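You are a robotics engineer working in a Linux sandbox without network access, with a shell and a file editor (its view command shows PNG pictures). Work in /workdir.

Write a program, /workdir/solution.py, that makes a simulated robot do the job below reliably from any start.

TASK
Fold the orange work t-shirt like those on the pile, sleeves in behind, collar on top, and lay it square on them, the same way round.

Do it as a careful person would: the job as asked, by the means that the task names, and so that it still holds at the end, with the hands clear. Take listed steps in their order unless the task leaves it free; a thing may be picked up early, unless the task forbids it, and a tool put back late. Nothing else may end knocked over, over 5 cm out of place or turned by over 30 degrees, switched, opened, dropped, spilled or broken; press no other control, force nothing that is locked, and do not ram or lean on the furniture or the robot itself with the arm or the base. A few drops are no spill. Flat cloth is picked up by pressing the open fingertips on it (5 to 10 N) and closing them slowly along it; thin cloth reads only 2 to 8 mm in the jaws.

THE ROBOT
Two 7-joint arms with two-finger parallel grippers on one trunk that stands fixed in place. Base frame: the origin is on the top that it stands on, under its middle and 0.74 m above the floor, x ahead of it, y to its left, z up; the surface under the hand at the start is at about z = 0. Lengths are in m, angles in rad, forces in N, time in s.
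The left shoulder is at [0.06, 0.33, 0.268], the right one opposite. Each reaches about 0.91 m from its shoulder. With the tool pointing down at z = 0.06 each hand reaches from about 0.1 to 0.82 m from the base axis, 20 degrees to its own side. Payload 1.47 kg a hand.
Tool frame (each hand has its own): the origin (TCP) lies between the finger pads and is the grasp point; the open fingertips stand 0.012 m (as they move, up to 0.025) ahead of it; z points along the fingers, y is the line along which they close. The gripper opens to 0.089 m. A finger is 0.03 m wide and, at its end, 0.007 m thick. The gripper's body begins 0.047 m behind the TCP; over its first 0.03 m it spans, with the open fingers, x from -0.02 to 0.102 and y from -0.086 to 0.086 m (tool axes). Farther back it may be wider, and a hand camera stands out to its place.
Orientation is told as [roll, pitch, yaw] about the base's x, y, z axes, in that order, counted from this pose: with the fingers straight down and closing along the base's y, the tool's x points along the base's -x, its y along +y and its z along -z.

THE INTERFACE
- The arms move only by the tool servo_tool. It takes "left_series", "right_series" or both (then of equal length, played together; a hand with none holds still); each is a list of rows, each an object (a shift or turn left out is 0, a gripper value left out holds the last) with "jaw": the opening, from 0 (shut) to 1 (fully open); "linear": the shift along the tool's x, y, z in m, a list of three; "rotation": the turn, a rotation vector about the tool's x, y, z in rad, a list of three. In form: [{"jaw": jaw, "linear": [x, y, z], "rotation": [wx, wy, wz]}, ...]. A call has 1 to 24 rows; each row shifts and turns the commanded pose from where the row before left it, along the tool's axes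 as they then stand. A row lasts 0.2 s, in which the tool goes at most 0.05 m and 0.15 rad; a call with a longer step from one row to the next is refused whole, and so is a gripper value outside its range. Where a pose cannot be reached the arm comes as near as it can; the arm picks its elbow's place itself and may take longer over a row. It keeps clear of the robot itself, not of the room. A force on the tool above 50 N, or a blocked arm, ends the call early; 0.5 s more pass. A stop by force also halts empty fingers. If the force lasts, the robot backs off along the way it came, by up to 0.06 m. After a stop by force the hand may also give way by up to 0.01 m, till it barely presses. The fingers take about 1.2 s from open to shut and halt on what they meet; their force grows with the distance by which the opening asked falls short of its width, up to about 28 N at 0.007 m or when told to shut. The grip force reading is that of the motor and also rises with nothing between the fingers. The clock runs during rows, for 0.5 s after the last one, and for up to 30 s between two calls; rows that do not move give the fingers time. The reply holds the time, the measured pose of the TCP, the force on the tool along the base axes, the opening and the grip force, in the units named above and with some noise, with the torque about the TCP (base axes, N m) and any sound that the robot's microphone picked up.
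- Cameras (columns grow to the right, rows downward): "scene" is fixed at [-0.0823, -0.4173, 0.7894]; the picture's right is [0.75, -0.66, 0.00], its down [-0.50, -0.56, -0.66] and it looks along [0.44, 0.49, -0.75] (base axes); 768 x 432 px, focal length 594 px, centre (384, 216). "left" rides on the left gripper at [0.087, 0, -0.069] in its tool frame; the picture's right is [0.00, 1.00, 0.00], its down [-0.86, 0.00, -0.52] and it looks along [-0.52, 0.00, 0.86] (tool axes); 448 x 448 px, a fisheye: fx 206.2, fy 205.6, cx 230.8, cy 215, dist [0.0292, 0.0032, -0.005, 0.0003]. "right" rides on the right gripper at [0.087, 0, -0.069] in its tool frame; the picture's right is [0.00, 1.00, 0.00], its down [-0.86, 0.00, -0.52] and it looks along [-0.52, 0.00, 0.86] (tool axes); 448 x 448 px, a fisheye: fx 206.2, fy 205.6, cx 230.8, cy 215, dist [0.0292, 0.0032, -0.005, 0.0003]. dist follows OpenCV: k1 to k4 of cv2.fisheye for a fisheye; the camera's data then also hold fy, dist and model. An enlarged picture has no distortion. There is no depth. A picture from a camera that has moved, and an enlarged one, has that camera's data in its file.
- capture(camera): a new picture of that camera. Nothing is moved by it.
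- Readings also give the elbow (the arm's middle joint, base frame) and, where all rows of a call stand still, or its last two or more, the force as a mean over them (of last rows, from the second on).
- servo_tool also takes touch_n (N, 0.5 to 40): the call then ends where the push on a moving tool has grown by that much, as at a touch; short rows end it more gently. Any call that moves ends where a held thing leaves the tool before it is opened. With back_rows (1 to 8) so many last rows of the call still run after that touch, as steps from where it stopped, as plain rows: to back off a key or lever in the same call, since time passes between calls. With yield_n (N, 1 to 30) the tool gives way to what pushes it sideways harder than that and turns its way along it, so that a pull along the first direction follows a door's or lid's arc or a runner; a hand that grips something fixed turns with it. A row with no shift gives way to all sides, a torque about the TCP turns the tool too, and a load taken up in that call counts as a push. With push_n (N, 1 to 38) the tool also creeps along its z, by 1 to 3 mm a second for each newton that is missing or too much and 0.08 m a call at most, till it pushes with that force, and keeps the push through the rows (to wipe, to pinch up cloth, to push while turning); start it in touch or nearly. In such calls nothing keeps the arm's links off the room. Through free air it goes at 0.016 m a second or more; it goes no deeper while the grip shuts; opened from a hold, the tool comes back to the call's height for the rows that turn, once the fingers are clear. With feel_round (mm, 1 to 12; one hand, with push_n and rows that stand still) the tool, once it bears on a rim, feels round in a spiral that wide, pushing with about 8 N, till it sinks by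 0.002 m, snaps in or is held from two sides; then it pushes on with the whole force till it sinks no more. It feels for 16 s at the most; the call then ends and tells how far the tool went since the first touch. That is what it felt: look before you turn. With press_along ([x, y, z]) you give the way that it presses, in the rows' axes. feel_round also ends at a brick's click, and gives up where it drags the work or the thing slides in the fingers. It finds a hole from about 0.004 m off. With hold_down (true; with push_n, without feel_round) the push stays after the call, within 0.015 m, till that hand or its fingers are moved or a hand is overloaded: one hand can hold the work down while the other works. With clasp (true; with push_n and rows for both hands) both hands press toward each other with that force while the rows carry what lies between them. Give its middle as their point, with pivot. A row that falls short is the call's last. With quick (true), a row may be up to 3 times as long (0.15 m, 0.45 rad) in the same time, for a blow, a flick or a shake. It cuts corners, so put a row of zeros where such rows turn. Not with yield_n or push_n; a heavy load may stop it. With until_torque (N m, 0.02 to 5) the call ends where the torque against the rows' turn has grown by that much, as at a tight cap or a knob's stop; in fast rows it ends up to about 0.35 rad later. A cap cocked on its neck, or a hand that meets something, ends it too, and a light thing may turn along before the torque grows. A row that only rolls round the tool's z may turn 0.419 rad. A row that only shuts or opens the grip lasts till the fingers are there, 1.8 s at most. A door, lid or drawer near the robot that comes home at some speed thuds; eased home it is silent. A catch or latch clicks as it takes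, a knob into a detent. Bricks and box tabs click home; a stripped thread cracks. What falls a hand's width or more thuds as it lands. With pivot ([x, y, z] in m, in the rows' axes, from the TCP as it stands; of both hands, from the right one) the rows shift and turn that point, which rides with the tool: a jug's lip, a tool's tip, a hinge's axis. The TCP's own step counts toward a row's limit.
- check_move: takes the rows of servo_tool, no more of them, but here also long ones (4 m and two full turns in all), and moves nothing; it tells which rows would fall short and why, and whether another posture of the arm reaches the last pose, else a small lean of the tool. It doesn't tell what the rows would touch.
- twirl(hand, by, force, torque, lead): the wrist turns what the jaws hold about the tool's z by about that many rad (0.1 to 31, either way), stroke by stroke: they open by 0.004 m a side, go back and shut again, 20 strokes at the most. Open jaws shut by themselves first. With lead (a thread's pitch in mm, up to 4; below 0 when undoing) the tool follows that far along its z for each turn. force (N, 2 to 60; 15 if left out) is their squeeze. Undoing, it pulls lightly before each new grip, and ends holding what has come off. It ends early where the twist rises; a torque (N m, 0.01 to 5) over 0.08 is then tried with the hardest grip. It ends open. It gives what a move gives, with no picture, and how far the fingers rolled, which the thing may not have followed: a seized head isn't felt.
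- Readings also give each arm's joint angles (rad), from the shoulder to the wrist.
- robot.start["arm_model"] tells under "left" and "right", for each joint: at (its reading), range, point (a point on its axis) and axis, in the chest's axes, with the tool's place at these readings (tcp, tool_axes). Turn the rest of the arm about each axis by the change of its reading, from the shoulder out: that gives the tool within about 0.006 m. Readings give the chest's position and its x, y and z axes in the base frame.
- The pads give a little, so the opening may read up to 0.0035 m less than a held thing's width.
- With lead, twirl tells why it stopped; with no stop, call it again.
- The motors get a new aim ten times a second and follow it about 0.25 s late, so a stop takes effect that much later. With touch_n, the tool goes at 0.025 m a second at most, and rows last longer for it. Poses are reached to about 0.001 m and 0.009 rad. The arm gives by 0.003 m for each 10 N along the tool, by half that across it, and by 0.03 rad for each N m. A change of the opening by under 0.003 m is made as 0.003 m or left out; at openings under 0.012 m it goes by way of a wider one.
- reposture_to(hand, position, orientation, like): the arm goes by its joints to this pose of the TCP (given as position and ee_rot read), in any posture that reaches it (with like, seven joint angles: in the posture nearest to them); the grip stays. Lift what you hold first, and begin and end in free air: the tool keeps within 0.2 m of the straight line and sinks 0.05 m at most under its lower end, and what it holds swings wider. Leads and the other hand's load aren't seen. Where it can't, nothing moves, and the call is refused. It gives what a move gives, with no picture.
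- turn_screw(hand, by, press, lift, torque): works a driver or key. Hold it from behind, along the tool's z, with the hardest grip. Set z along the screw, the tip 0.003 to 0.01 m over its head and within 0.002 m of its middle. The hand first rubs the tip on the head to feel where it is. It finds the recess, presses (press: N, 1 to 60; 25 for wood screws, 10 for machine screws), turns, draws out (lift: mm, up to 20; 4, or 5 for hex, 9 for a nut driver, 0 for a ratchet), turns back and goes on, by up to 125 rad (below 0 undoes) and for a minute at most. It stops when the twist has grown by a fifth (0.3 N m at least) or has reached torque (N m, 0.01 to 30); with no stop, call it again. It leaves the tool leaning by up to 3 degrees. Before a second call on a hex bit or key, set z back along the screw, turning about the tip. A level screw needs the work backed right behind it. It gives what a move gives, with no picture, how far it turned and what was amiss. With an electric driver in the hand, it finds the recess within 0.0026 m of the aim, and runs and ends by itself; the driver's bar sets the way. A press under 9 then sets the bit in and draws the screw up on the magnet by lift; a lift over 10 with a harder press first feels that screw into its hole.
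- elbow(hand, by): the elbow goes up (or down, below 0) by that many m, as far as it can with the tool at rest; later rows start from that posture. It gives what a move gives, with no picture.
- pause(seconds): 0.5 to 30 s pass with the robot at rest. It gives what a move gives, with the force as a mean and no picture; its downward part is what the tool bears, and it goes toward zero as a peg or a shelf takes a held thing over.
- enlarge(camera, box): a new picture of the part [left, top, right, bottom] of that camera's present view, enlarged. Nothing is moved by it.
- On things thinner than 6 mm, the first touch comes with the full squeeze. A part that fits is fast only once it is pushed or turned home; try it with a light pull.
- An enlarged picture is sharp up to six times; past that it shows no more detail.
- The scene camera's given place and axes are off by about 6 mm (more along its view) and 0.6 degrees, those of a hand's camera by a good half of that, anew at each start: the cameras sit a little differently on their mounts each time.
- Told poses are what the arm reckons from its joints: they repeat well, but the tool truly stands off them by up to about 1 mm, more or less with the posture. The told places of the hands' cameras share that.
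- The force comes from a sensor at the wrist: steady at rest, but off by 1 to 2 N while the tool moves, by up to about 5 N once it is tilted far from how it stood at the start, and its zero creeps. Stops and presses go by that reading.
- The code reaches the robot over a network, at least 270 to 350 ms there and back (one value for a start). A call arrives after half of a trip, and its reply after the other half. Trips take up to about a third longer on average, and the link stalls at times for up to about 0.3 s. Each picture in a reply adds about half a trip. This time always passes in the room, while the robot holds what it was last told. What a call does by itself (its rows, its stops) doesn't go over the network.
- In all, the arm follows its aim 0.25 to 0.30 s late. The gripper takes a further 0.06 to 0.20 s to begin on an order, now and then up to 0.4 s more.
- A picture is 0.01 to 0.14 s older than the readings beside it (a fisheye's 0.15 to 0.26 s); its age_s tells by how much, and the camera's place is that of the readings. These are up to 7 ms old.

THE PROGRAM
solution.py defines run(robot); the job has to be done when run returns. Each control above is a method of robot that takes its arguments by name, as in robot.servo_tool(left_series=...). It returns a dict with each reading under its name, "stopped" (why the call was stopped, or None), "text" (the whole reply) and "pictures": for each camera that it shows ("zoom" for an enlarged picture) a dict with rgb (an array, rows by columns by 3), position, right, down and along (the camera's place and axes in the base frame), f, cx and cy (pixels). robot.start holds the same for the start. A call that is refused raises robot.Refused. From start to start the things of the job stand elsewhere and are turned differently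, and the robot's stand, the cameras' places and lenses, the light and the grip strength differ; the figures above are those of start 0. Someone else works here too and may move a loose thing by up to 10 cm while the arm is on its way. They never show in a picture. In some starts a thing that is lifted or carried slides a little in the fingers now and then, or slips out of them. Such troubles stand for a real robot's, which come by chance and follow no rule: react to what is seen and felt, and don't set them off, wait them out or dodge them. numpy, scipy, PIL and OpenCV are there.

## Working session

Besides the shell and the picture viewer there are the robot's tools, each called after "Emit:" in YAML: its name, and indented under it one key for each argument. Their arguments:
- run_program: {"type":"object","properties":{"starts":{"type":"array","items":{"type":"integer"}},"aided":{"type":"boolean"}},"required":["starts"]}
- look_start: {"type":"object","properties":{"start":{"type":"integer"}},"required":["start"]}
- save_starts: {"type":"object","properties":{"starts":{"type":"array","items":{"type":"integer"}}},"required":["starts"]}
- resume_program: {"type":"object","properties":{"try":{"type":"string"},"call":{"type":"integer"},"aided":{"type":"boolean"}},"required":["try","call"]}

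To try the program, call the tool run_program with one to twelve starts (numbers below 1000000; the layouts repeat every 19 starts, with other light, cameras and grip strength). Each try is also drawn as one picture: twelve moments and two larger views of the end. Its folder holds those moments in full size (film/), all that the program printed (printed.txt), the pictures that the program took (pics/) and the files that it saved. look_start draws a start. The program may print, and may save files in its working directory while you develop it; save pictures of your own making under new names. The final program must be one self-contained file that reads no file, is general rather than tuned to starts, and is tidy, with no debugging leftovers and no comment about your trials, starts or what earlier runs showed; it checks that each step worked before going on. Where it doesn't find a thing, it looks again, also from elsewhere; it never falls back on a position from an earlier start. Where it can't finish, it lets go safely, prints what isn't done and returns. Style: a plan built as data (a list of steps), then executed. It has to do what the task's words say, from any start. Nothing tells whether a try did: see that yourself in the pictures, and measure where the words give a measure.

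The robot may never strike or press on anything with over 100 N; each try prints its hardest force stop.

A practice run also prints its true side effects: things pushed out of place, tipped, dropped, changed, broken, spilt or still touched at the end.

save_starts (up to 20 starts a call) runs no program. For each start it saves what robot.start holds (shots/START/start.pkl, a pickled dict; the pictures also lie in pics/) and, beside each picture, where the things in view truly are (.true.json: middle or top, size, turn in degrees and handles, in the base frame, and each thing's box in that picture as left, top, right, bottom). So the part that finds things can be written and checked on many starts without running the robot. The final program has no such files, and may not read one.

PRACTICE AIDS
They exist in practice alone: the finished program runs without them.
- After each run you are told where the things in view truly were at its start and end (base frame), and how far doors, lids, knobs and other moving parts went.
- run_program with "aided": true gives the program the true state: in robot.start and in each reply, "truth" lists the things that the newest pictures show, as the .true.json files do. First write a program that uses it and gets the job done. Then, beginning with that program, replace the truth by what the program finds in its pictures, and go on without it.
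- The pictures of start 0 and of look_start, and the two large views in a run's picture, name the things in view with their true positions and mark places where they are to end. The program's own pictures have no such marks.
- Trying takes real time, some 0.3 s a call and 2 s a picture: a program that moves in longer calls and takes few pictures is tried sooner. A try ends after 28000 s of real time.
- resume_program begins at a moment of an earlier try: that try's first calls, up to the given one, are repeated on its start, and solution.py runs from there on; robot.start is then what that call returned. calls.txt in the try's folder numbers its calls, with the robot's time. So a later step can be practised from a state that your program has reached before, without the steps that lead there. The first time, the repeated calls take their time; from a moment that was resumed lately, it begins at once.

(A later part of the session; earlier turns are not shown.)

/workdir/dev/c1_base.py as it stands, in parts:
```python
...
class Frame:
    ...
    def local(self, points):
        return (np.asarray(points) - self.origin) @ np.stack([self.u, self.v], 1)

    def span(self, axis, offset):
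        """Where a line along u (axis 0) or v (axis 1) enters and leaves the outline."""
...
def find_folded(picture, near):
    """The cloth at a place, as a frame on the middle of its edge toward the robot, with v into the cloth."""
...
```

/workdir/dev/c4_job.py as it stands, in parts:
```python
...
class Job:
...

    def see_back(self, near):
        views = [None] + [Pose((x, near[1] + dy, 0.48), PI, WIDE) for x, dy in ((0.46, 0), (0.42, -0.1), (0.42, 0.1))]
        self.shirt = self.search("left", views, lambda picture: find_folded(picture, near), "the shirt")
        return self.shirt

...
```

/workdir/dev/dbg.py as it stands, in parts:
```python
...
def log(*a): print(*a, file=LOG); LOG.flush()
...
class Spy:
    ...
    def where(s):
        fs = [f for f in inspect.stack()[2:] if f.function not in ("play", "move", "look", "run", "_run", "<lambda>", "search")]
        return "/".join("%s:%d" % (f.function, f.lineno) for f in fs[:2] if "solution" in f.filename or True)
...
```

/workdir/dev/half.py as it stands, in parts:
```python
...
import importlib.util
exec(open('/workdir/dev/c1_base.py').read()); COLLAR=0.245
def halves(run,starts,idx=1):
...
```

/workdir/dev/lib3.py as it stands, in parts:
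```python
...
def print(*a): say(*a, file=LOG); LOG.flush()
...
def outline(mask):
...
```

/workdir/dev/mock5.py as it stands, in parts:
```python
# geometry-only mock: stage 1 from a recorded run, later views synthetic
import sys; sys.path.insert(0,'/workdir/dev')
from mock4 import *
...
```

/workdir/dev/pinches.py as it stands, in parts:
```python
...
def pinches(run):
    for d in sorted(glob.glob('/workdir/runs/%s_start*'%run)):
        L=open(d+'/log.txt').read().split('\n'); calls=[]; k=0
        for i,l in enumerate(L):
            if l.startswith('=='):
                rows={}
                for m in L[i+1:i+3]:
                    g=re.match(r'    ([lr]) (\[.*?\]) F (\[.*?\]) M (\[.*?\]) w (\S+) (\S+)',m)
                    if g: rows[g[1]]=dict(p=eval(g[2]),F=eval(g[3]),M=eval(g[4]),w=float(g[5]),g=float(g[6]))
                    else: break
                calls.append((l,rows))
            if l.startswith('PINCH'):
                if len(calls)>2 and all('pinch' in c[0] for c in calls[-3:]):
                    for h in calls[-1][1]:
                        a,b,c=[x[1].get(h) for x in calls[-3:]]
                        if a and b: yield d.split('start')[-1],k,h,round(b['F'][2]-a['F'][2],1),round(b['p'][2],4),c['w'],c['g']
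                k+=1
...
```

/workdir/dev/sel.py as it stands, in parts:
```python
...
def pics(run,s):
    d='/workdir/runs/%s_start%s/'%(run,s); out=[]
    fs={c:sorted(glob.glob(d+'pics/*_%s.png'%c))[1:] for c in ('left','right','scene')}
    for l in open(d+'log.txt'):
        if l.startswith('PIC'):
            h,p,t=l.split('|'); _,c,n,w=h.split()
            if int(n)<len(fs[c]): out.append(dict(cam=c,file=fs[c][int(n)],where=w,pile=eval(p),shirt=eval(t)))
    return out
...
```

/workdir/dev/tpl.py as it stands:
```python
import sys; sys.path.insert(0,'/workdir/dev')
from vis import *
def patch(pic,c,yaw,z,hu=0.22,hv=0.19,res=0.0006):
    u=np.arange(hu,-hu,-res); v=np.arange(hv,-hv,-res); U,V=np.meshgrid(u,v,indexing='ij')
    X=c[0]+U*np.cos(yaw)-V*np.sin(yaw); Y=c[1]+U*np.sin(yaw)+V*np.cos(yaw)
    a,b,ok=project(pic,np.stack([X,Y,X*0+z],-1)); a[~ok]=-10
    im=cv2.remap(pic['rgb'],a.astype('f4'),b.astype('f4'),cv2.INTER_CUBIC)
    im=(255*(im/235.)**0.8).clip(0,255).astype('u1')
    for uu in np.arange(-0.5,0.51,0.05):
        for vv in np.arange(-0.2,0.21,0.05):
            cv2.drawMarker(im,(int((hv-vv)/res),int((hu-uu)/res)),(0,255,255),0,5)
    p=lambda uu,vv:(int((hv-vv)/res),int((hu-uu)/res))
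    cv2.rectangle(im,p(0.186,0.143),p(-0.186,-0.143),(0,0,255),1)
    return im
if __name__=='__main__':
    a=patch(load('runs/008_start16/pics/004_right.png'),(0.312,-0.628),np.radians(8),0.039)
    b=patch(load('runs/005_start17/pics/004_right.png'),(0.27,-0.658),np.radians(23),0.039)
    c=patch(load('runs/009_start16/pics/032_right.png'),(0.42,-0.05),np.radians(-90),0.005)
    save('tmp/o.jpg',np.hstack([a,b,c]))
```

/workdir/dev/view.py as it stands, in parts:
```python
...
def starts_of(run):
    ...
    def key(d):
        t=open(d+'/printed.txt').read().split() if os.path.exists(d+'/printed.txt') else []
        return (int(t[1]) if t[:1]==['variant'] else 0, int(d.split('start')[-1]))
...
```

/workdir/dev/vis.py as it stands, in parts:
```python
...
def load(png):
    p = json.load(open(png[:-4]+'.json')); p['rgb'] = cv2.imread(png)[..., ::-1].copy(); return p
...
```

```bash
cd /workdir; cat > dev/meas.py <<'E'
# meas.py run : strip / packet measurements from the see_back pictures
import sys, glob, re; sys.path.insert(0,'/workdir/dev')
import numpy as np, sel, vis
ns={}; exec(open('/workdir/dev/c1_base.py').read(),ns); globals().update(ns); ns['COLLAR']=0.245
run=sys.argv[1]
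for d in sorted(glob.glob('/workdir/runs/%s_start*'%run),key=lambda d:int(d.split('start')[1])):
    s=d.split('start')[1]; print('==',s,open(d+'/printed.txt').readline().strip())
    P=[p for p in sel.pics(run,s) if 'see_back' in p['where']]
    for k,p in enumerate(P[:3]):
        pic=vis.load(p['file']); f=find_folded(pic,(0.35,0.1))
        if f is None: continue
        L=f.local(f.outline); lo,hi=L[:,0].min(),L[:,0].max()
        us=[lo+0.03,lo+0.15,(lo+hi)/2,hi-0.2,hi-0.12,hi-0.07] if k<2 else [lo+0.06,lo+0.1,(lo+hi)/2,hi-0.1,hi-0.04]
        try: sp=np.array([f.span(1,u) for u in us])
        except Trouble: continue
        neck=''
        if k<2:
            m=0.135; t=[np.argmax(np.where(np.abs(L[:,1]-m-v)<0.06,L[:,0],-1)) for v in (-0.075,0.075)]; neck='neck %.3f'%L[t,1].mean()
        print('  ',k,'o',f.origin.round(3),'%.1f'%np.degrees(f.angle),'len %.3f'%(hi-lo),'near',sp[:,0].round(3),'far',sp[:,1].round(3),neck,'xmax %.3f'%f.outline[:,0].max())
E
python3 dev/meas.py 024; grep -B1 -A3 "== " runs/024_start8/log.txt | grep -E "^    r|^==" | cut -c1-170 | tail -32
```

```text
== 2 variant 8 {'top_gap': 0.06, 'length': 0.34, 'vn': 0.04, 'mode': 'hem', 'hem_y': 0.33, 'near': 0.195, 'slant': 0.03}
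   0 o [ 0.186 -0.004] -91.7 len 0.693 near [-0.001 -0.002  0.002  0.002 -0.003 -0.001] far [0.381 0.381 0.384 0.425 0.421 0.382] neck 0.147 xmax 0.611
   1 o [ 0.191 -0.001] -90.8 len 0.692 near [-0.001 -0.001  0.002 -0.    -0.003 -0.001] far [0.301 0.299 0.29  0.283 0.279 0.278] neck 0.148 xmax 0.496
== 3 variant 10 {'apex': 0.26, 'stretch': 0.006, 'near': 0.205, 'far_z': 0.455}
   0 o [0.206 0.089] -92.6 len 0.686 near [-0.014 -0.     0.004  0.001 -0.005 -0.004] far [0.363 0.37  0.377 0.403 0.397 0.375] neck 0.140 xmax 0.606
   1 o [0.211 0.09 ] -92.0 len 0.687 near [-0.011  0.001  0.001  0.    -0.003 -0.001] far [0.285 0.285 0.285 0.279 0.278 0.276] neck 0.146 xmax 0.506
   2 o [0.214 0.196] -93.4 len 0.361 near [-0.001  0.004 -0.002  0.001  0.001] far [0.272 0.308 0.309 0.309 0.306]  xmax 0.526
== 4 variant 0 {}
   0 o [0.187 0.091] -92.9 len 0.683 near [-0.001 -0.001  0.001  0.    -0.002 -0.003] far [0.372 0.372 0.374 0.422 0.417 0.371] neck 0.135 xmax 0.612
   1 o [0.196 0.096] -92.9 len 0.682 near [-0.001  0.001  0.     0.001 -0.    -0.002] far [0.285 0.283 0.279 0.272 0.27  0.271] neck 0.136 xmax 0.496
   2 o [0.199 0.184] -94.5 len 0.335 near [ 0.005 -0.011  0.     0.002 -0.001] far [0.289 0.29  0.292 0.292 0.29 ]  xmax 0.496
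== 5 variant 1 {'how': 'v'}
   0 o [0.189 0.088] -92.3 len 0.684 near [-0.006 -0.003  0.005  0.001 -0.006 -0.004] far [0.367 0.374 0.38  0.405 0.4   0.379] neck 0.145 xmax 0.596
   1 o [0.194 0.089] -91.9 len 0.683 near [-0.003 -0.001  0.002  0.001 -0.004 -0.002] far [0.286 0.289 0.286 0.281 0.28  0.277] neck 0.149 xmax 0.492
== 7 variant 6 {'inn': 0.024, 'gapn': 0.055, 'vn': 0.02, 'apex': 0.14, 'far_z': 0.49, 'spine_v': 0.035}
   0 o [0.19  0.087] -92.6 len 0.683 near [-0.008 -0.003  0.002  0.001 -0.005 -0.004] far [0.373 0.374 0.379 0.41  0.408 0.383] neck 0.141 xmax 0.600
   1 o [0.195 0.089] -92.2 len 0.686 near [-0.006 -0.003  0.002  0.    -0.003 -0.003] far [0.285 0.29  0.287 0.28  0.278 0.275] neck 0.145 xmax 0.496
   2 o [0.191 0.213] -97.4 len 0.368 near [ 0.001 -0.001 -0.001  0.001  0.001] far [0.27  0.293 0.306 0.305 0.306]  xmax 0.496
== 8 variant 2 {'mode': 'hem', 'hem_y': 0.33, 'near': 0.195, 'slant': 0.03}
   0 o [0.18 0.  ] -91.5 len 0.691 near [-0.009  0.     0.003  0.002 -0.004 -0.005] far [0.367 0.367 0.364 0.41  0.404 0.358] neck 0.131 xmax 0.592
   1 o [0.182 0.005] -92.0 len 0.691 near [-0.005 -0.     0.002  0.002 -0.002 -0.004] far [0.29  0.29  0.285 0.282 0.279 0.277] neck 0.134 xmax 0.482
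== 9 variant 9 {'hem_y': 0.36, 'vn': 0.02, 'spine_v': 0.018, 'arc': 0.95}
   0 o [0.176 0.028] -92.7 len 0.699 near [-0.004 -0.002  0.002  0.002 -0.005 -0.005] far [0.381 0.385 0.386 0.43  0.421 0.385] neck 0.136 xmax 0.612
   1 o [0.183 0.029] -93.1 len 0.698 near [-0.004 -0.     0.001  0.001 -0.003 -0.004] far [0.28  0.286 0.285 0.281 0.28  0.277] neck 0.141 xmax 0.482
== 10 variant 3 {'inn': 0.016, 'gapn': 0.04, 'vn': 0.035, 'arc': 0.55}
   0 o [0.182 0.08 ] -92.8 len 0.691 near [-0.006 -0.     0.001  0.002 -0.002 -0.003] far [0.342 0.35  0.363 0.399 0.401 0.362] neck 0.138 xmax 0.575
   1 o [0.189 0.092] -92.7 len 0.693 near [-0.005  0.001  0.     0.001 -0.001 -0.002] far [0.282 0.282 0.281 0.276 0.274 0.273] neck 0.142 xmax 0.486
== 11 variant 4 {'how': 'v', 'pitch': 0.5, 'inn': 0.016, 'gapn': 0.04, 'far_z': 0.49}
   0 o [0.2   0.095] -93.2 len 0.681 near [-0.022 -0.004  0.005 -0.    -0.007 -0.008] far [0.341 0.355 0.37  0.403 0.4   0.367] neck 0.140 xmax 0.602
   1 o [0.204 0.096] -92.5 len 0.679 near [-0.02  -0.003  0.004 -0.    -0.006 -0.006] far [0.297 0.294 0.286 0.28  0.28  0.28 ] neck 0.143 xmax 0.514
== 13 variant 5 {'top_gap': 0.07, 'top_in': 0.031, 'length': 0.35, 'mode': 'hem', 'hem_y': 0.33, 'near': 0.195, 'slant': 0.03}
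   0 o [ 0.19  -0.003] -91.7 len 0.682 near [-0.005  0.     0.002  0.002 -0.002 -0.005] far [0.369 0.373 0.378 0.406 0.4   0.372] neck 0.144 xmax 0.598
   1 o [0.198 0.   ] -91.4 len 0.682 near [-0.004 -0.     0.     0.    -0.002 -0.003] far [0.28  0.284 0.286 0.282 0.278 0.277] neck 0.146 xmax 0.486
== 17 variant 11 {'top_gap': 0.075, 'top_in': 0.033, 'length': 0.355, 'mode': 'hem', 'hem_y': 0.33, 'near': 0.195, 'slant': 0.03}
   0 o [0.196 0.003] -91.7 len 0.684 near [-0.007 -0.002  0.002 -0.002  0.    -0.008] far [0.367 0.375 0.38  0.416 0.411 0.372] neck 0.136 xmax 0.614
   1 o [0.202 0.003] -91.3 len 0.685 near [-0.005 -0.     0.    -0.001  0.002 -0.005] far [0.285 0.288 0.286 0.284 0.282 0.281] neck 0.139 xmax 0.494
== 18 variant 7 {'how': 'v', 'pitch': 0.3, 'apex': 0.15, 'land': (0.2, 0.36), 'arc': 0.95}
   0 o [0.187 0.085] -92.7 len 0.696 near [-0.01  -0.002  0.005  0.    -0.006 -0.006] far [0.369 0.373 0.376 0.42  0.412 0.377] neck 0.134 xmax 0.612
   1 o [0.191 0.086] -92.6 len 0.692 near [-0.007 -0.001  0.003  0.001 -0.004 -0.003] far [0.287 0.29  0.287 0.283 0.282 0.282] neck 0.140 xmax 0.493
    r [0.0242, -0.645, 0.0684] F [-0.2, 0.3, -0.3] M [-0.04, -0.01, 0.0] w 0.0888 0.0 q [-0.61, -0.53, -1.29, 2.76, -0.6, 0.64, 2.04]
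== shove:495/fetch_pile:677 t=167.3 real 2199 
    r [0.0252, -0.6457, 0.0201] F [0.2, 0.1, 0.2] M [-0.03, 0.04, 0.0] w 0.0888 0.0 q [-0.25, -0.37, -1.68, 2.78, -0.55, 0.4, 1.98]
== shove:496/fetch_pile:677 t=170.8 real 2204 
    r [0.1374, -0.707, 0.0156] F [0.1, -0.1, 0.0] M [0.0, 0.03, 0.0] w 0.0888 0.0 q [0.5, -0.45, -2.05, 2.56, -0.59, 0.43, 2.14]
== shove:498/fetch_pile:677 t=173.8 real 2207 
    r [0.2996, -0.7096, 0.2689] F [0.6, -0.5, 0.4] M [0.03, 0.09, -0.01] w 0.0888 0.0 q [0.4, -0.36, -1.25, 2.01, -0.35, 1.27, 1.4]
== see_stripe:416/see_pile:419 t=177.6 real 2210 
    r [0.4442, -0.6923, 0.4392] F [1.1, -0.3, -0.6] M [0.02, 0.14, 0.0] w 0.0888 0.0 q [1.45, -0.6, -1.58, 1.17, -0.66, 1.83, -0.37]
== shove:494/fetch_pile:679 t=181.8 real 2214 
    r [0.3691, -0.8603, 0.0688] F [0.3, -0.3, 0.4] M [0.02, 0.05, 0.01] w 0.0888 0.0 q [1.46, -1.04, -2.16, 1.32, -0.74, 1.32, 0.89]
== shove:495/fetch_pile:679 t=184.5 real 2217 
    r [0.3691, -0.8599, 0.0204] F [0.2, 0.2, -0.1] M [-0.03, 0.05, 0.01] w 0.0888 0.0 q [1.48, -1.11, -2.2, 1.34, -0.78, 1.24, 0.91]
== shove:496/fetch_pile:679 t=188.6 real 2223 
    r [0.3716, -0.5852, 0.0148] F [-0.2, -1.5, 1.3] M [-0.01, 0.08, 0.02] w 0.0888 0.4 q [1.18, -0.73, -1.96, 2.35, -0.82, 0.8, 1.43]
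== shove:496/fetch_pile:679 t=192.6 real 2230 
    r [0.3845, -0.3537, 0.0148] F [0.2, 0.0, 0.5] M [-0.01, 0.05, 0.01] w 0.0888 0.0 q [1.44, -0.53, -1.78, 2.7, -0.8, 0.52, 1.92]
== shove:498/fetch_pile:679 t=194.8 real 2233 
    r [0.3826, -0.3285, 0.2679] F [0.2, -0.1, -0.1] M [0.01, 0.04, -0.01] w 0.0888 0.1 q [1.08, -0.85, -0.79, 2.38, -0.57, 1.45, 1.59]
== see_stripe:416/see_pile:419 t=197.2 real 2237 
    r [0.4501, -0.1699, 0.4384] F [0.7, 0.0, -0.1] M [-0.01, 0.1, -0.02] w 0.0888 0.1 q [1.8, -0.38, -1.08, 1.56, -0.34, 1.76, 0.69]
== pinch:427/_p:801 t=202.5 real 2245 
    r [0.4395, 0.0395, 0.0883] F [0.3, -0.1, 0.0] M [0.01, 0.04, 0.0] w 0.0599 0.0 q [2.98, -0.69, -2.07, 1.94, -0.74, 0.98, 1.37]
== press_and_shut:452/pinch:436 t=204.8 real 2301 
    r [0.4407, 0.0449, 0.0256] F [0.3, 3.3, 8.9] M [0.3, 0.09, -0.01] w 0.0621 3.9 q [2.99, -0.88, -2.09, 1.93, -0.97, 0.93, 1.49]
== press_and_shut:458/pinch:436 t=209.4 real 2437 
    r [0.4396, 0.04, 0.0488] F [-0.1, 0.6, -0.4] M [-0.03, 0.05, 0.0] w 0.0067 21.6 q [2.96, -0.84, -2.04, 1.93, -0.92, 0.98, 1.46]
== pinch:444/_p:801 t=211.6 real 2485 
== press_and_shut:452/pinch:436 t=214.3 real 2556 
== press_and_shut:458/pinch:436 t=219.7 real 2710 
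== fold_onto_pile:705/<module>:74 t=222.9 real 2814 
    r [0.4519, 0.1178, 0.2332] F [-0.6, 0.2, -0.5] M [-0.06, 0.08, 0.0] w 0.0067 21.3 q [3.06, -1.03, -1.56, 1.49, -1.07, 1.55, 1.52]
```

```bash
cd /workdir; python3 dev/sel.py top:0.1,0.68,-0.42,0.5,0.0019 024 4 left see_back 0 3 4 5 7 9 11 18 2 8 13 17; cp tmp/o.jpg tmp/a.jpg; python3 dev/sel.py top:0.1,0.68,-0.42,0.5,0.0019 024 4 left see_back 1 3 4 5 7 9 11 18 2 8 13 17; cp tmp/o.jpg tmp/b.jpg; ls runs | tail -14; grep -l reposture dev/*.py; cat dev/keys.py
```

```text
022_start5
023_start5
024_start10
024_start11
024_start13
024_start17
024_start18
024_start2
024_start3
024_start4
024_start5
024_start7
024_start8
024_start9
import pickle,sys
d={}
for v,n in enumerate(sys.argv[1:]):
    s=pickle.load(open('/workdir/shots/%s/start.pkl'%n,'rb')); d[tuple(s['left_position'][:2]+s['right_position'][:2])]=v
assert len(d)==len(sys.argv)-1
print('KEYS =',d)
print('def variant(robot):\n    k = np.array(list(robot.start["left_position"][:2]) + list(robot.start["right_position"][:2]))\n    return KEYS[min(KEYS, key=lambda q: np.abs(k - q).sum())]')
```

View /workdir/tmp/a.jpg

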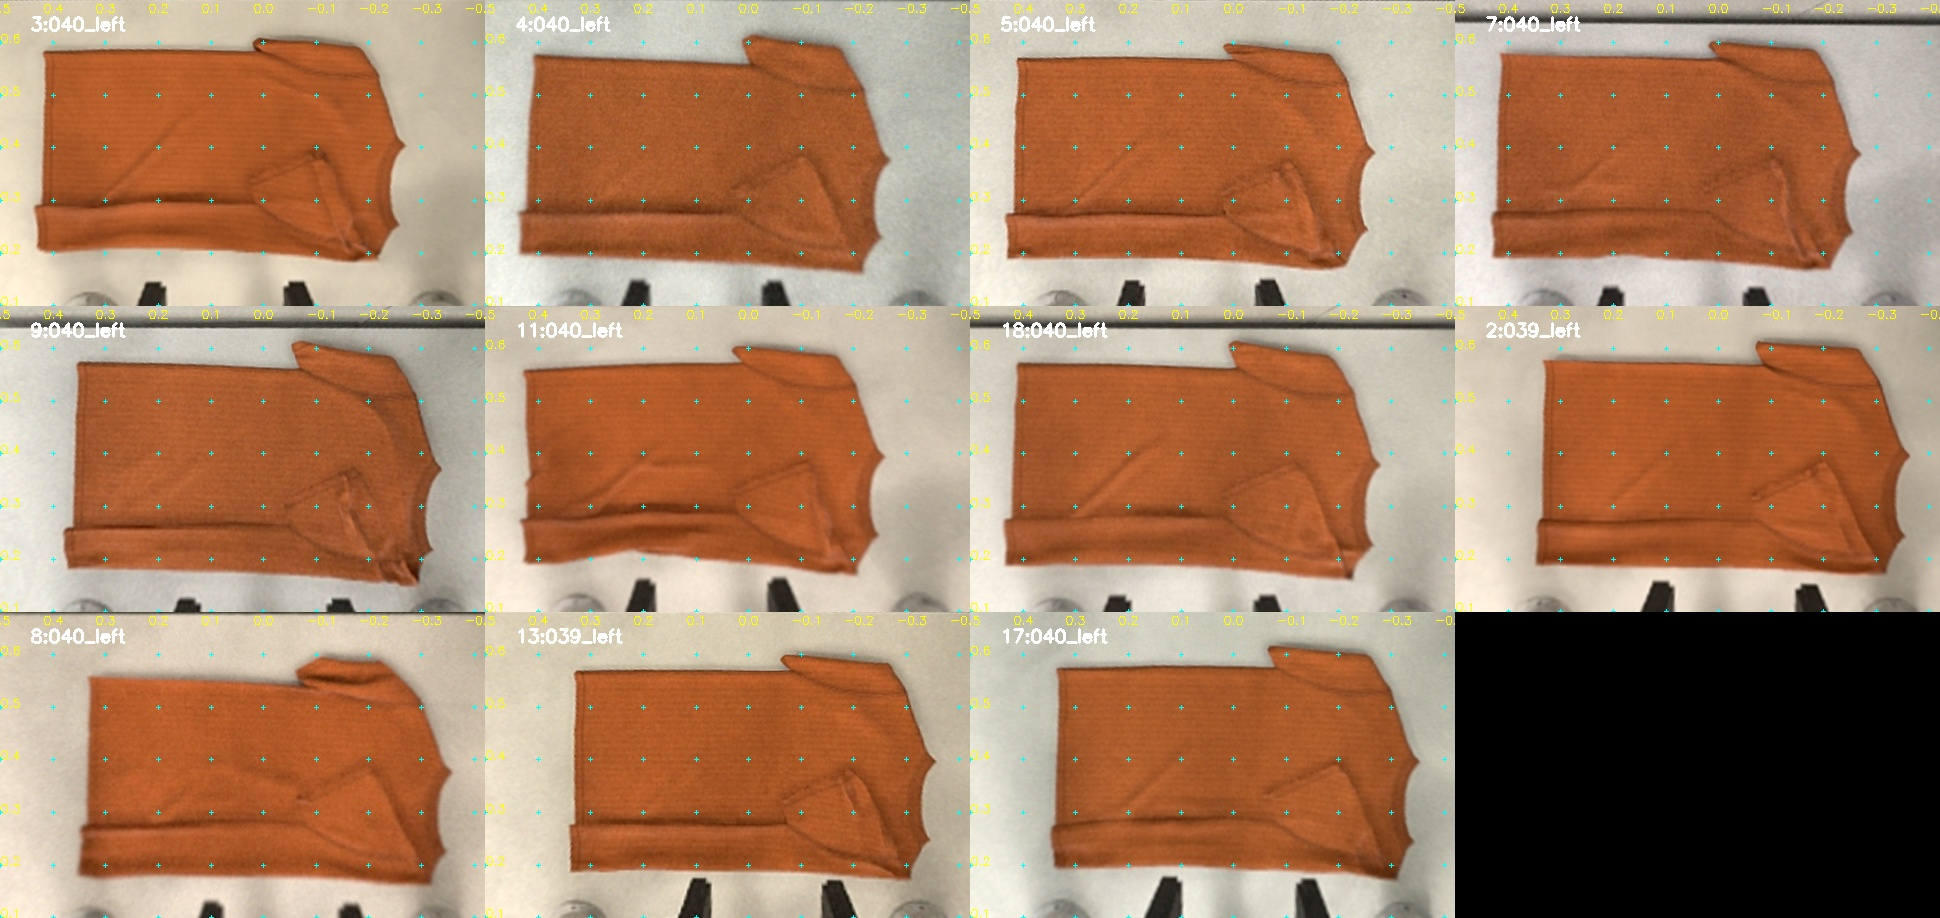

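View /workdir/tmp/b.jpg

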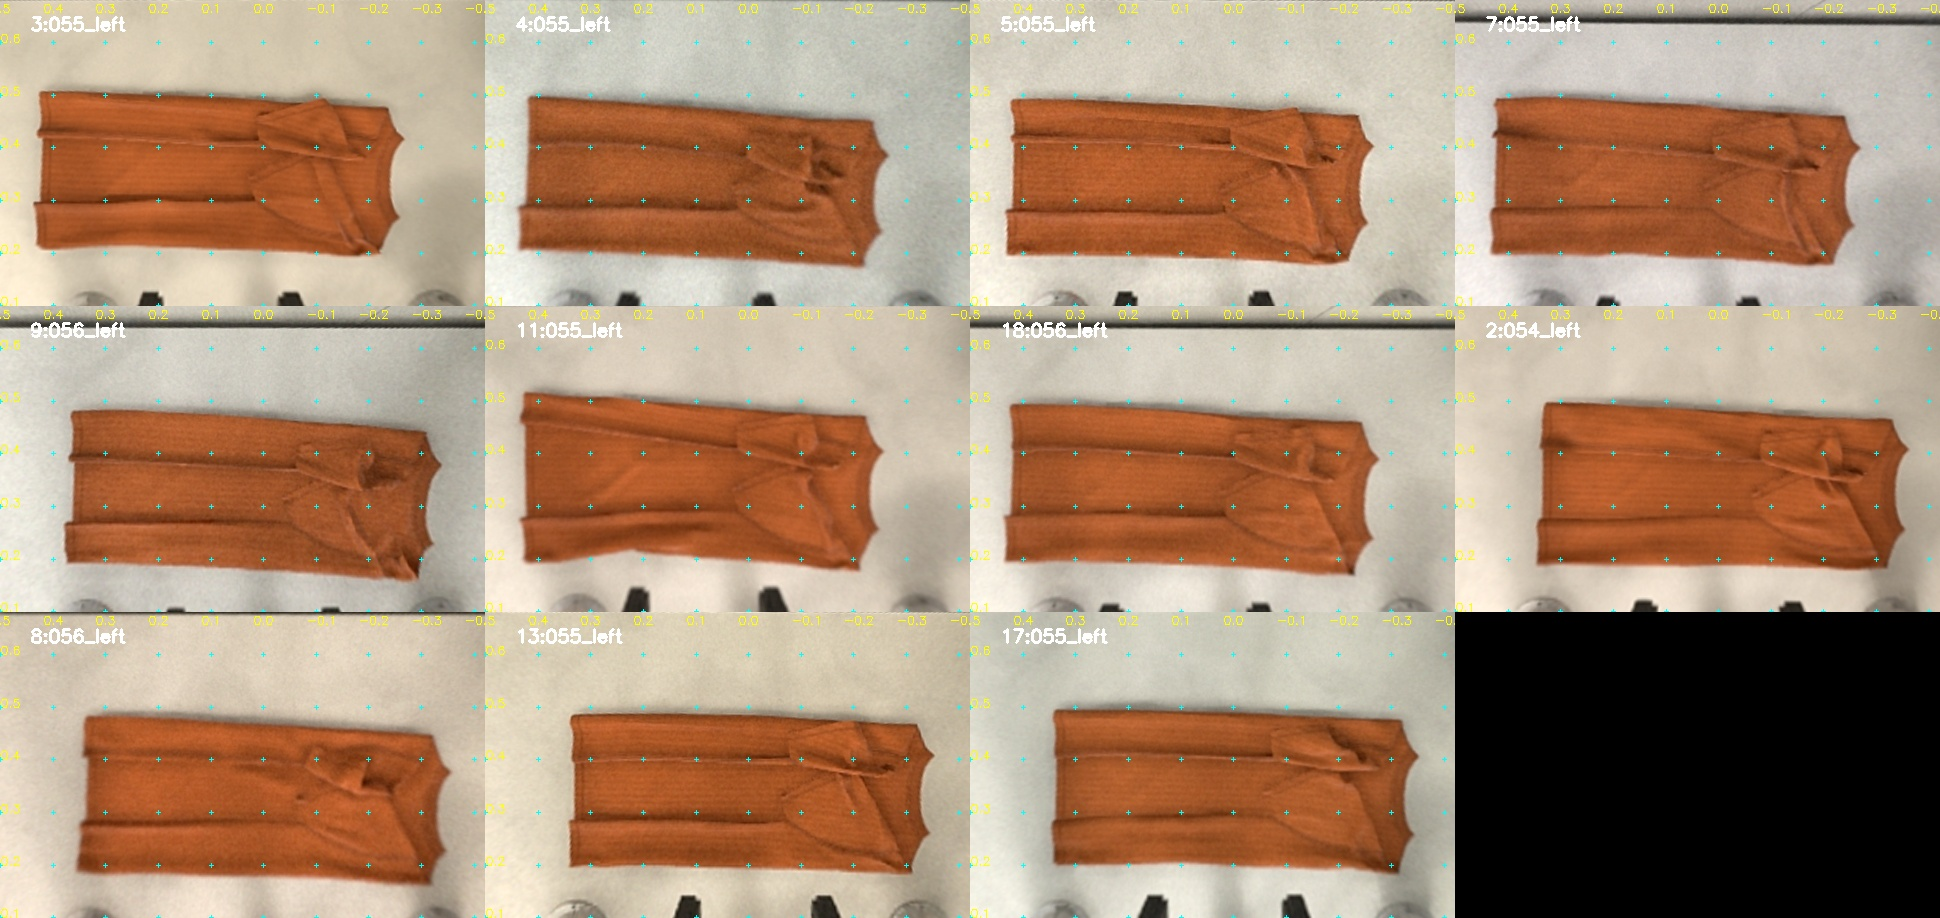

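```bash
cd /workdir; cat > dev/near.py <<'E'
import sys,re,glob,pickle; sys.path.insert(0,'/workdir/dev')
import numpy as np, kin
np.set_printoptions(precision=3,suppress=True,linewidth=200)
def skeleton(arm,q):
    P,R,pts,ax=arm.fk(np.array(q))
    def foot(i,p): return pts[i]+ax[i]*((p-pts[i])@ax[i])
    sh=pts[1]-ax[1]*((pts[1]-pts[0])@ax[1]); sh=foot(0,pts[1])
    def meet(i,j):
        A=np.stack([ax[i],-ax[j]],1); t=np.linalg.lstsq(A,pts[j]-pts[i],rcond=None)[0]; return pts[i]+t[0]*ax[i],pts[j]+t[1]*ax[j]
    s,_=meet(0,1); u,e=meet(2,3); _,f=meet(3,4); w,_=meet(4,5); _,w7=meet(5,6)
    return dict(upper=(s,u),elbow=(u,e),off=(e,f),fore=(f,w),wrist=(w,w7),hand=(w7,P-0.07*R[:,2]),cam=(P-0.07*R[:,2],P-0.07*R[:,2]+0.10*R[:,0]),base=(s,s*[1,1,0]))
def seg(a,b):
    t=np.linspace(0,1,25)[:,None]; A=a[0]+t*(a[1]-a[0]); B=b[0]+t*(b[1]-b[0]); return np.linalg.norm(A[:,None]-B[None],axis=2).min()
def gaps(L,Rr,n=3):
    return sorted([(round(seg(a,b),3),'L'+i,'R'+j) for i,a in L.items() for j,b in Rr.items()])[:n]
if __name__=='__main__':
    rows=[]
    for f in sorted(glob.glob('/workdir/runs/0[12]*/log.txt')):
        n=int(f.split('start')[1].split('/')[0])
        try: S=pickle.load(open('/workdir/shots/%d/start.pkl'%n,'rb'))
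        except: continue
        A={'l':kin.Arm('left',S),'r':kin.Arm('right',S)}; q={'l':S['left_joint angles'],'r':S['right_joint angles']}
        for b in open(f).read().split('== ')[1:]:
            for h,v in re.findall(r'\n    ([lr]) .* q (\[.*\])',b): q[h]=eval(v)
            g=gaps(skeleton(A['l'],q['l']),skeleton(A['r'],q['r']))
            bad='other arm' in b
            if bad or g[0][0]<0.15: rows.append((g[0][0],bad,f.split('/')[3],b.split()[0],g))
    for r in sorted(rows,key=lambda r:r[0]): print(str(r[1:]).replace('np.float64',''))
    S=pickle.load(open('/workdir/shots/5/start.pkl','rb'))
    print(skeleton(kin.Arm('left',S),[-0.17,0.05,0.38,2.44,-0.02,0.66,-1.39])); print(skeleton(kin.Arm('right',S),[1.58,0.66,-0.34,1.57,0.24,0.97,-0.36]))
E
python3 dev/near.py | cut -c1-700 | head -70
```

```text
(False, '015_start12', 'fold_onto_pile:573/<module>:74', [((0.044), 'Lcam', 'Rcam'), ((0.142), 'Lhand', 'Rcam'), ((0.143), 'Lcam', 'Rhand')])
(False, '015_start12', 'fold_onto_pile:575/<module>:74', [((0.084), 'Lcam', 'Rcam'), ((0.14), 'Lhand', 'Rcam'), ((0.162), 'Lcam', 'Rhand')])
(True, '024_start13', 'pinch:444/_p:801', [((0.089), 'Lhand', 'Rfore'), ((0.089), 'Lwrist', 'Rfore'), ((0.132), 'Lcam', 'Rhand')])
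(False, '014_start12', 'hang2', [((0.09), 'Lcam', 'Rcam'), ((0.09), 'Lhand', 'Rcam'), ((0.174), 'Lhand', 'Rhand')])
(False, '014_start12', 'tucked', [((0.093), 'Lcam', 'Rcam'), ((0.093), 'Lhand', 'Rcam'), ((0.165), 'Lwrist', 'Rhand')])
(False, '024_start13', 'pinch:427/_p:801', [((0.095), 'Lhand', 'Rfore'), ((0.095), 'Lwrist', 'Rfore'), ((0.136), 'Lcam', 'Rcam')])
(False, '024_start2', 'press_and_shut:452/pinch:436', [((0.095), 'Lhand', 'Rfore'), ((0.095), 'Lwrist', 'Rfore'), ((0.154), 'Lfore', 'Rfore')])
(False, '015_start12', 'fold_onto_pile:575/<module>:74', [((0.096), 'Lcam', 'Rcam'), ((0.147), 'Lhand', 'Rcam'), ((0.182), 'Lfore', 'Rhand')])
(False, '020_start18', 'fold_onto_pile:639/<module>:74', [((0.096), 'Lhand', 'Rcam'), ((0.098), 'Lcam', 'Rcam'), ((0.174), 'Lhand', 'Rhand')])
(False, '024_start10', 'press_and_shut:458/pinch:436', [((0.096), 'Lcam', 'Rcam'), ((0.096), 'Lhand', 'Rcam'), ((0.157), 'Lfore', 'Rhand')])
(False, '024_start13', 'press_and_shut:458/pinch:436', [((0.096), 'Lhand', 'Rfore'), ((0.096), 'Lwrist', 'Rfore'), ((0.136), 'Lcam', 'Rhand')])
(False, '014_start3', 'hang2', [((0.097), 'Lhand', 'Rcam'), ((0.098), 'Lcam', 'Rcam'), ((0.179), 'Lhand', 'Rhand')])
(False, '014_start3', 'tucked', [((0.097), 'Lcam', 'Rcam'), ((0.097), 'Lhand', 'Rcam'), ((0.148), 'Lwrist', 'Rhand')])
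(False, '014_start5', 'tucked', [((0.097), 'Lcam', 'Rcam'), ((0.097), 'Lhand', 'Rcam'), ((0.156), 'Lwrist', 'Rhand')])
(False, '014_start12', 'pressed', [((0.098), 'Lcam', 'Rcam'), ((0.098), 'Lhand', 'Rcam'), ((0.121), 'Lfore', 'Rhand')])
(False, '014_start5', 'hang2', [((0.098), 'Lcam', 'Rcam'), ((0.098), 'Lhand', 'Rcam'), ((0.18), 'Lhand', 'Rhand')])
(False, '015_start12', 'fold_onto_pile:562/<module>:74', [((0.098), 'Lcam', 'Rcam'), ((0.151), 'Lhand', 'Rcam'), ((0.153), 'Lfore', 'Rhand')])
(False, '024_start10', 'pinch:427/_p:801', [((0.098), 'Lcam', 'Rcam'), ((0.098), 'Lhand', 'Rcam'), ((0.157), 'Lfore', 'Rhand')])
(False, '024_start13', 'press_and_shut:458/pinch:436', [((0.098), 'Lhand', 'Rfore'), ((0.098), 'Lwrist', 'Rfore'), ((0.135), 'Lcam', 'Rcam')])
(False, '024_start2', 'press_and_shut:452/pinch:436', [((0.098), 'Lhand', 'Rfore'), ((0.098), 'Lwrist', 'Rfore'), ((0.157), 'Lfore', 'Rfore')])
(False, '015_start12', 'pinch:415/_p:658', [((0.1), 'Lcam', 'Rcam'), ((0.15), 'Lhand', 'Rcam'), ((0.176), 'Lfore', 'Rhand')])
(False, '024_start13', 'press_and_shut:452/pinch:436', [((0.101), 'Lhand', 'Rfore'), ((0.101), 'Lwrist', 'Rfore'), ((0.134), 'Lcam', 'Rcam')])
(False, '024_start10', 'press_and_shut:452/pinch:436', [((0.102), 'Lcam', 'Rcam'), ((0.102), 'Lhand', 'Rcam'), ((0.158), 'Lwrist', 'Rhand')])
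(False, '024_start4', 'fold_collar:627/fold_in_half:663', [((0.102), 'Lcam', 'Rcam'), ((0.102), 'Lhand', 'Rcam'), ((0.111), 'Lhand', 'Rhand')])
(False, '016_start6', 'fold_onto_pile:573/<module>:74', [((0.103), 'Lcam', 'Rcam'), ((0.103), 'Lhand', 'Rcam'), ((0.15), 'Lhand', 'Rhand')])
(False, '019_start17', 'fold_onto_pile:617/<module>:74', [((0.103), 'Lhand', 'Rcam'), ((0.11), 'Lcam', 'Rcam'), ((0.168), 'Lwrist', 'Rcam')])
(False, '020_start18', 'fold_onto_pile:642/<module>:74', [((0.103), 'Lcam', 'Rcam'), ((0.103), 'Lhand', 'Rcam'), ((0.165), 'Lwrist', 'Rhand')])
(False, '024_start2', 'fold_hem:649/fold_in_half:663', [((0.103), 'Lcam', 'Rcam'), ((0.103), 'Lhand', 'Rcam'), ((0.136), 'Lhand', 'Rhand')])
(False, '024_start2', 'pinch:427/_p:801', [((0.103), 'Lhand', 'Rfore'), ((0.103), 'Lwrist', 'Rfore'), ((0.155), 'Lcam', 'Rcam')])
(False, '014_start12', 'grabbed', [((0.104), 'Lcam', 'Rcam'), ((0.104), 'Lhand', 'Rcam'), ((0.124), 'Lfore', 'Rhand')])
(False, '014_start5', 'pressed', [((0.104), 'Lcam', 'Rcam'), ((0.104), 'Lhand', 'Rcam'), ((0.125), 'Lfore', 'Rhand')])
(False, '014_start5', 'grabbed', [((0.104), 'Lcam', 'Rcam'), ((0.104), 'Lhand', 'Rcam'), ((0.123), 'Lfore', 'Rhand')])
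(False, '019_start4', 'fold_onto_pile:617/<module>:74', [((0.104), 'Lhand', 'Rcam'), ((0.106), 'Lcam', 'Rcam'), ((0.184), 'Lhand', 'Rhand')])
(False, '020_start8', 'fold_onto_pile:639/<module>:74', [((0.104), 'Lhand', 'Rcam'), ((0.117), 'Lcam', 'Rcam'), ((0.15), 'Lwrist', 'Rcam')])
(False, '014_start14', 'tucked', [((0.105), 'Lcam', 'Rcam'), ((0.105), 'Lhand', 'Rcam'), ((0.162), 'Lwrist', 'Rhand')])
(False, '020_start5', 'fold_onto_pile:639/<module>:74', [((0.105), 'Lhand', 'Rcam'), ((0.107), 'Lcam', 'Rcam'), ((0.18), 'Lwrist', 'Rhand')])
(False, '014_start11', 'tucked', [((0.106), 'Lcam', 'Rcam'), ((0.106), 'Lhand', 'Rcam'), ((0.16), 'Lwrist', 'Rhand')])
(False, '019_start5', 'fold_onto_pile:617/<module>:74', [((0.106), 'Lhand', 'Rcam'), ((0.11), 'Lcam', 'Rcam'), ((0.178), 'Lwrist', 'Rcam')])
(False, '020_start18', 'press_and_shut:450/pinch:434', [((0.106), 'Lcam', 'Rcam'), ((0.106), 'Lhand', 'Rcam'), ((0.204), 'Lwrist', 'Rcam')])
(False, '014_start14', 'hang2', [((0.107), 'Lhand', 'Rcam'), ((0.109), 'Lcam', 'Rcam'), ((0.191), 'Lhand', 'Rhand')])
(False, '014_start3', 'grabbed', [((0.108), 'Lcam', 'Rcam'), ((0.108), 'Lhand', 'Rcam'), ((0.128), 'Lfore', 'Rhand')])
(False, '016_start6', 'fold_onto_pile:568/<module>:74', [((0.108), 'Lhand', 'Rcam'), ((0.109), 'Lcam', 'Rcam'), ((0.196), 'Lhand', 'Rhand')])
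(False, '024_start2', 'press_and_shut:452/pinch:436', [((0.108), 'Lhand', 'Rfore'), ((0.108), 'Lwrist', 'Rfore'), ((0.152), 'Lcam', 'Rcam')])
(False, '014_start0', 'tucked', [((0.109), 'Lcam', 'Rcam'), ((0.109), 'Lhand', 'Rcam'), ((0.17), 'Lwrist', 'Rhand')])
(False, '014_start11', 'hang2', [((0.109), 'Lhand', 'Rcam'), ((0.11), 'Lcam', 'Rcam'), ((0.192), 'Lwrist', 'Rcam')])
(True, '019_start11', 'fold_in_half:571/<module>:74', [((0.109), 'Lhand', 'Rfore'), ((0.109), 'Lwrist', 'Rfore'), ((0.152), 'Lfore', 'Rfore')])
(False, '019_start4', 'fold_onto_pile:620/<module>:74', [((0.109), 'Lcam', 'Rcam'), ((0.109), 'Lhand', 'Rcam'), ((0.164), 'Lwrist', 'Rhand')])
(False, '019_start9', 'fold_onto_pile:617/<module>:74', [((0.109), 'Lhand', 'Rcam'), ((0.111), 'Lcam', 'Rcam'), ((0.179), 'Lwrist', 'Rhand')])
(False, '024_start17', 'pinch:427/_p:801', [((0.109), 'Lhand', 'Rfore'), ((0.109), 'Lwrist', 'Rfore'), ((0.15), 'Lcam', 'Rcam')])
(False, '024_start17', 'press_and_shut:458/pinch:436', [((0.109), 'Lhand', 'Rfore'), ((0.109), 'Lwrist', 'Rfore'), ((0.144), 'Lcam', 'Rcam')])
(False, '024_start2', 'press_and_shut:458/pinch:436', [((0.109), 'Lhand', 'Rfore'), ((0.109), 'Lwrist', 'Rfore'), ((0.158), 'Lcam', 'Rcam')])
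(False, '019_start18', 'fold_onto_pile:617/<module>:74', [((0.11), 'Lhand', 'Rcam'), ((0.113), 'Lcam', 'Rcam'), ((0.183), 'Lwrist', 'Rhand')])
(False, '020_start18', 'fold_onto_pile:643/<module>:74', [((0.11), 'Lcam', 'Rcam'), ((0.11), 'Lhand', 'Rcam'), ((0.198), 'Lfore', 'Rhand')])
(False, '020_start8', 'fold_in_half:593/<module>:74', [((0.11), 'Lfore', 'Rhand'), ((0.11), 'Lfore', 'Rwrist'), ((0.121), 'Lhand', 'Rcam')])
(False, '024_start2', 'press_and_shut:458/pinch:436', [((0.11), 'Lhand', 'Rfore'), ((0.11), 'Lwrist', 'Rfore'), ((0.157), 'Lcam', 'Rcam')])
(False, '014_start3', 'pressed', [((0.111), 'Lcam', 'Rcam'), ((0.111), 'Lhand', 'Rcam'), ((0.131), 'Lfore', 'Rhand')])
(False, '020_start18', 'pinch:425/_p:728', [((0.112), 'Lcam', 'Rcam'), ((0.112), 'Lhand', 'Rcam'), ((0.21), 'Lwrist', 'Rhand')])
(False, '020_start10', 'fold_in_half:592/<module>:74', [((0.113), 'Lhand', 'Rcam'), ((0.116), 'Lcam', 'Rcam'), ((0.172), 'Lhand', 'Rhand')])
(False, '024_start2', 'press_and_shut:458/pinch:436', [((0.113), 'Lhand', 'Rfore'), ((0.113), 'Lwrist', 'Rfore'), ((0.158), 'Lcam', 'Rcam')])
(False, '024_start4', 'press_and_shut:458/pinch:436', [((0.113), 'Lcam', 'Rcam'), ((0.113), 'Lhand', 'Rcam'), ((0.174), 'Lfore', 'Rhand')])
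(False, '014_start11', 'pressed', [((0.114), 'Lcam', 'Rcam'), ((0.114), 'Lhand', 'Rcam'), ((0.141), 'Lfore', 'Rhand')])
(False, '014_start16', 'tucked', [((0.114), 'Lcam', 'Rcam'), ((0.114), 'Lhand', 'Rcam'), ((0.172), 'Lwrist', 'Rhand')])
(False, '020_start2', 'fold_onto_pile:639/<module>:74', [((0.114), 'Lhand', 'Rcam'), ((0.117), 'Lcam', 'Rcam'), ((0.182), 'Lwrist', 'Rcam')])
(False, '024_start13', 'press_and_shut:452/pinch:436', [((0.114), 'Lhand', 'Rfore'), ((0.114), 'Lwrist', 'Rfore'), ((0.132), 'Lcam', 'Rcam')])
(False, '024_start17', 'press_and_shut:452/pinch:436', [((0.114), 'Lhand', 'Rfore'), ((0.114), 'Lwrist', 'Rfore'), ((0.147), 'Lcam', 'Rcam')])
(False, '014_start10', 'hang2', [((0.115), 'Lhand', 'Rcam'), ((0.118), 'Lcam', 'Rcam'), ((0.191), 'Lwrist', 'Rcam')])
(False, '020_start18', 'fold_onto_pile:632/<module>:74', [((0.115), 'Lcam', 'Rcam'), ((0.115), 'Lhand', 'Rcam'), ((0.21), 'Lwrist', 'Rcam')])
(False, '019_start2', 'fold_in_half:566/<module>:74', [((0.116), 'Lhand', 'Rcam'), ((0.12), 'Lcam', 'Rcam'), ((0.185), 'Lhand', 'Rhand')])
(False, '019_start9', 'fold_onto_pile:620/<module>:74', [((0.116), 'Lcam', 'Rcam'), ((0.116), 'Lhand', 'Rcam'), ((0.128), 'Lfore', 'Rhand')])
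(False, '020_start18', 'press_and_shut:456/pinch:434', [((0.116), 'Lcam', 'Rcam'), ((0.116), 'Lhand', 'Rcam'), ((0.211), 'Lwrist', 'Rcam')])Traceback (most recent call last):
  File "/workdir/dev/near.py", line 28, in <module>
    for r in sorted(rows,key=lambda r:r[0]): print(str(r[1:]).replace('np.float64',''))
                                             ~~~~~^^^^^^^^^^^^^^^^^^^^^^^^^^^^^^^^^^^^^
BrokenPipeError: [Errno 32] Broken pipe
```

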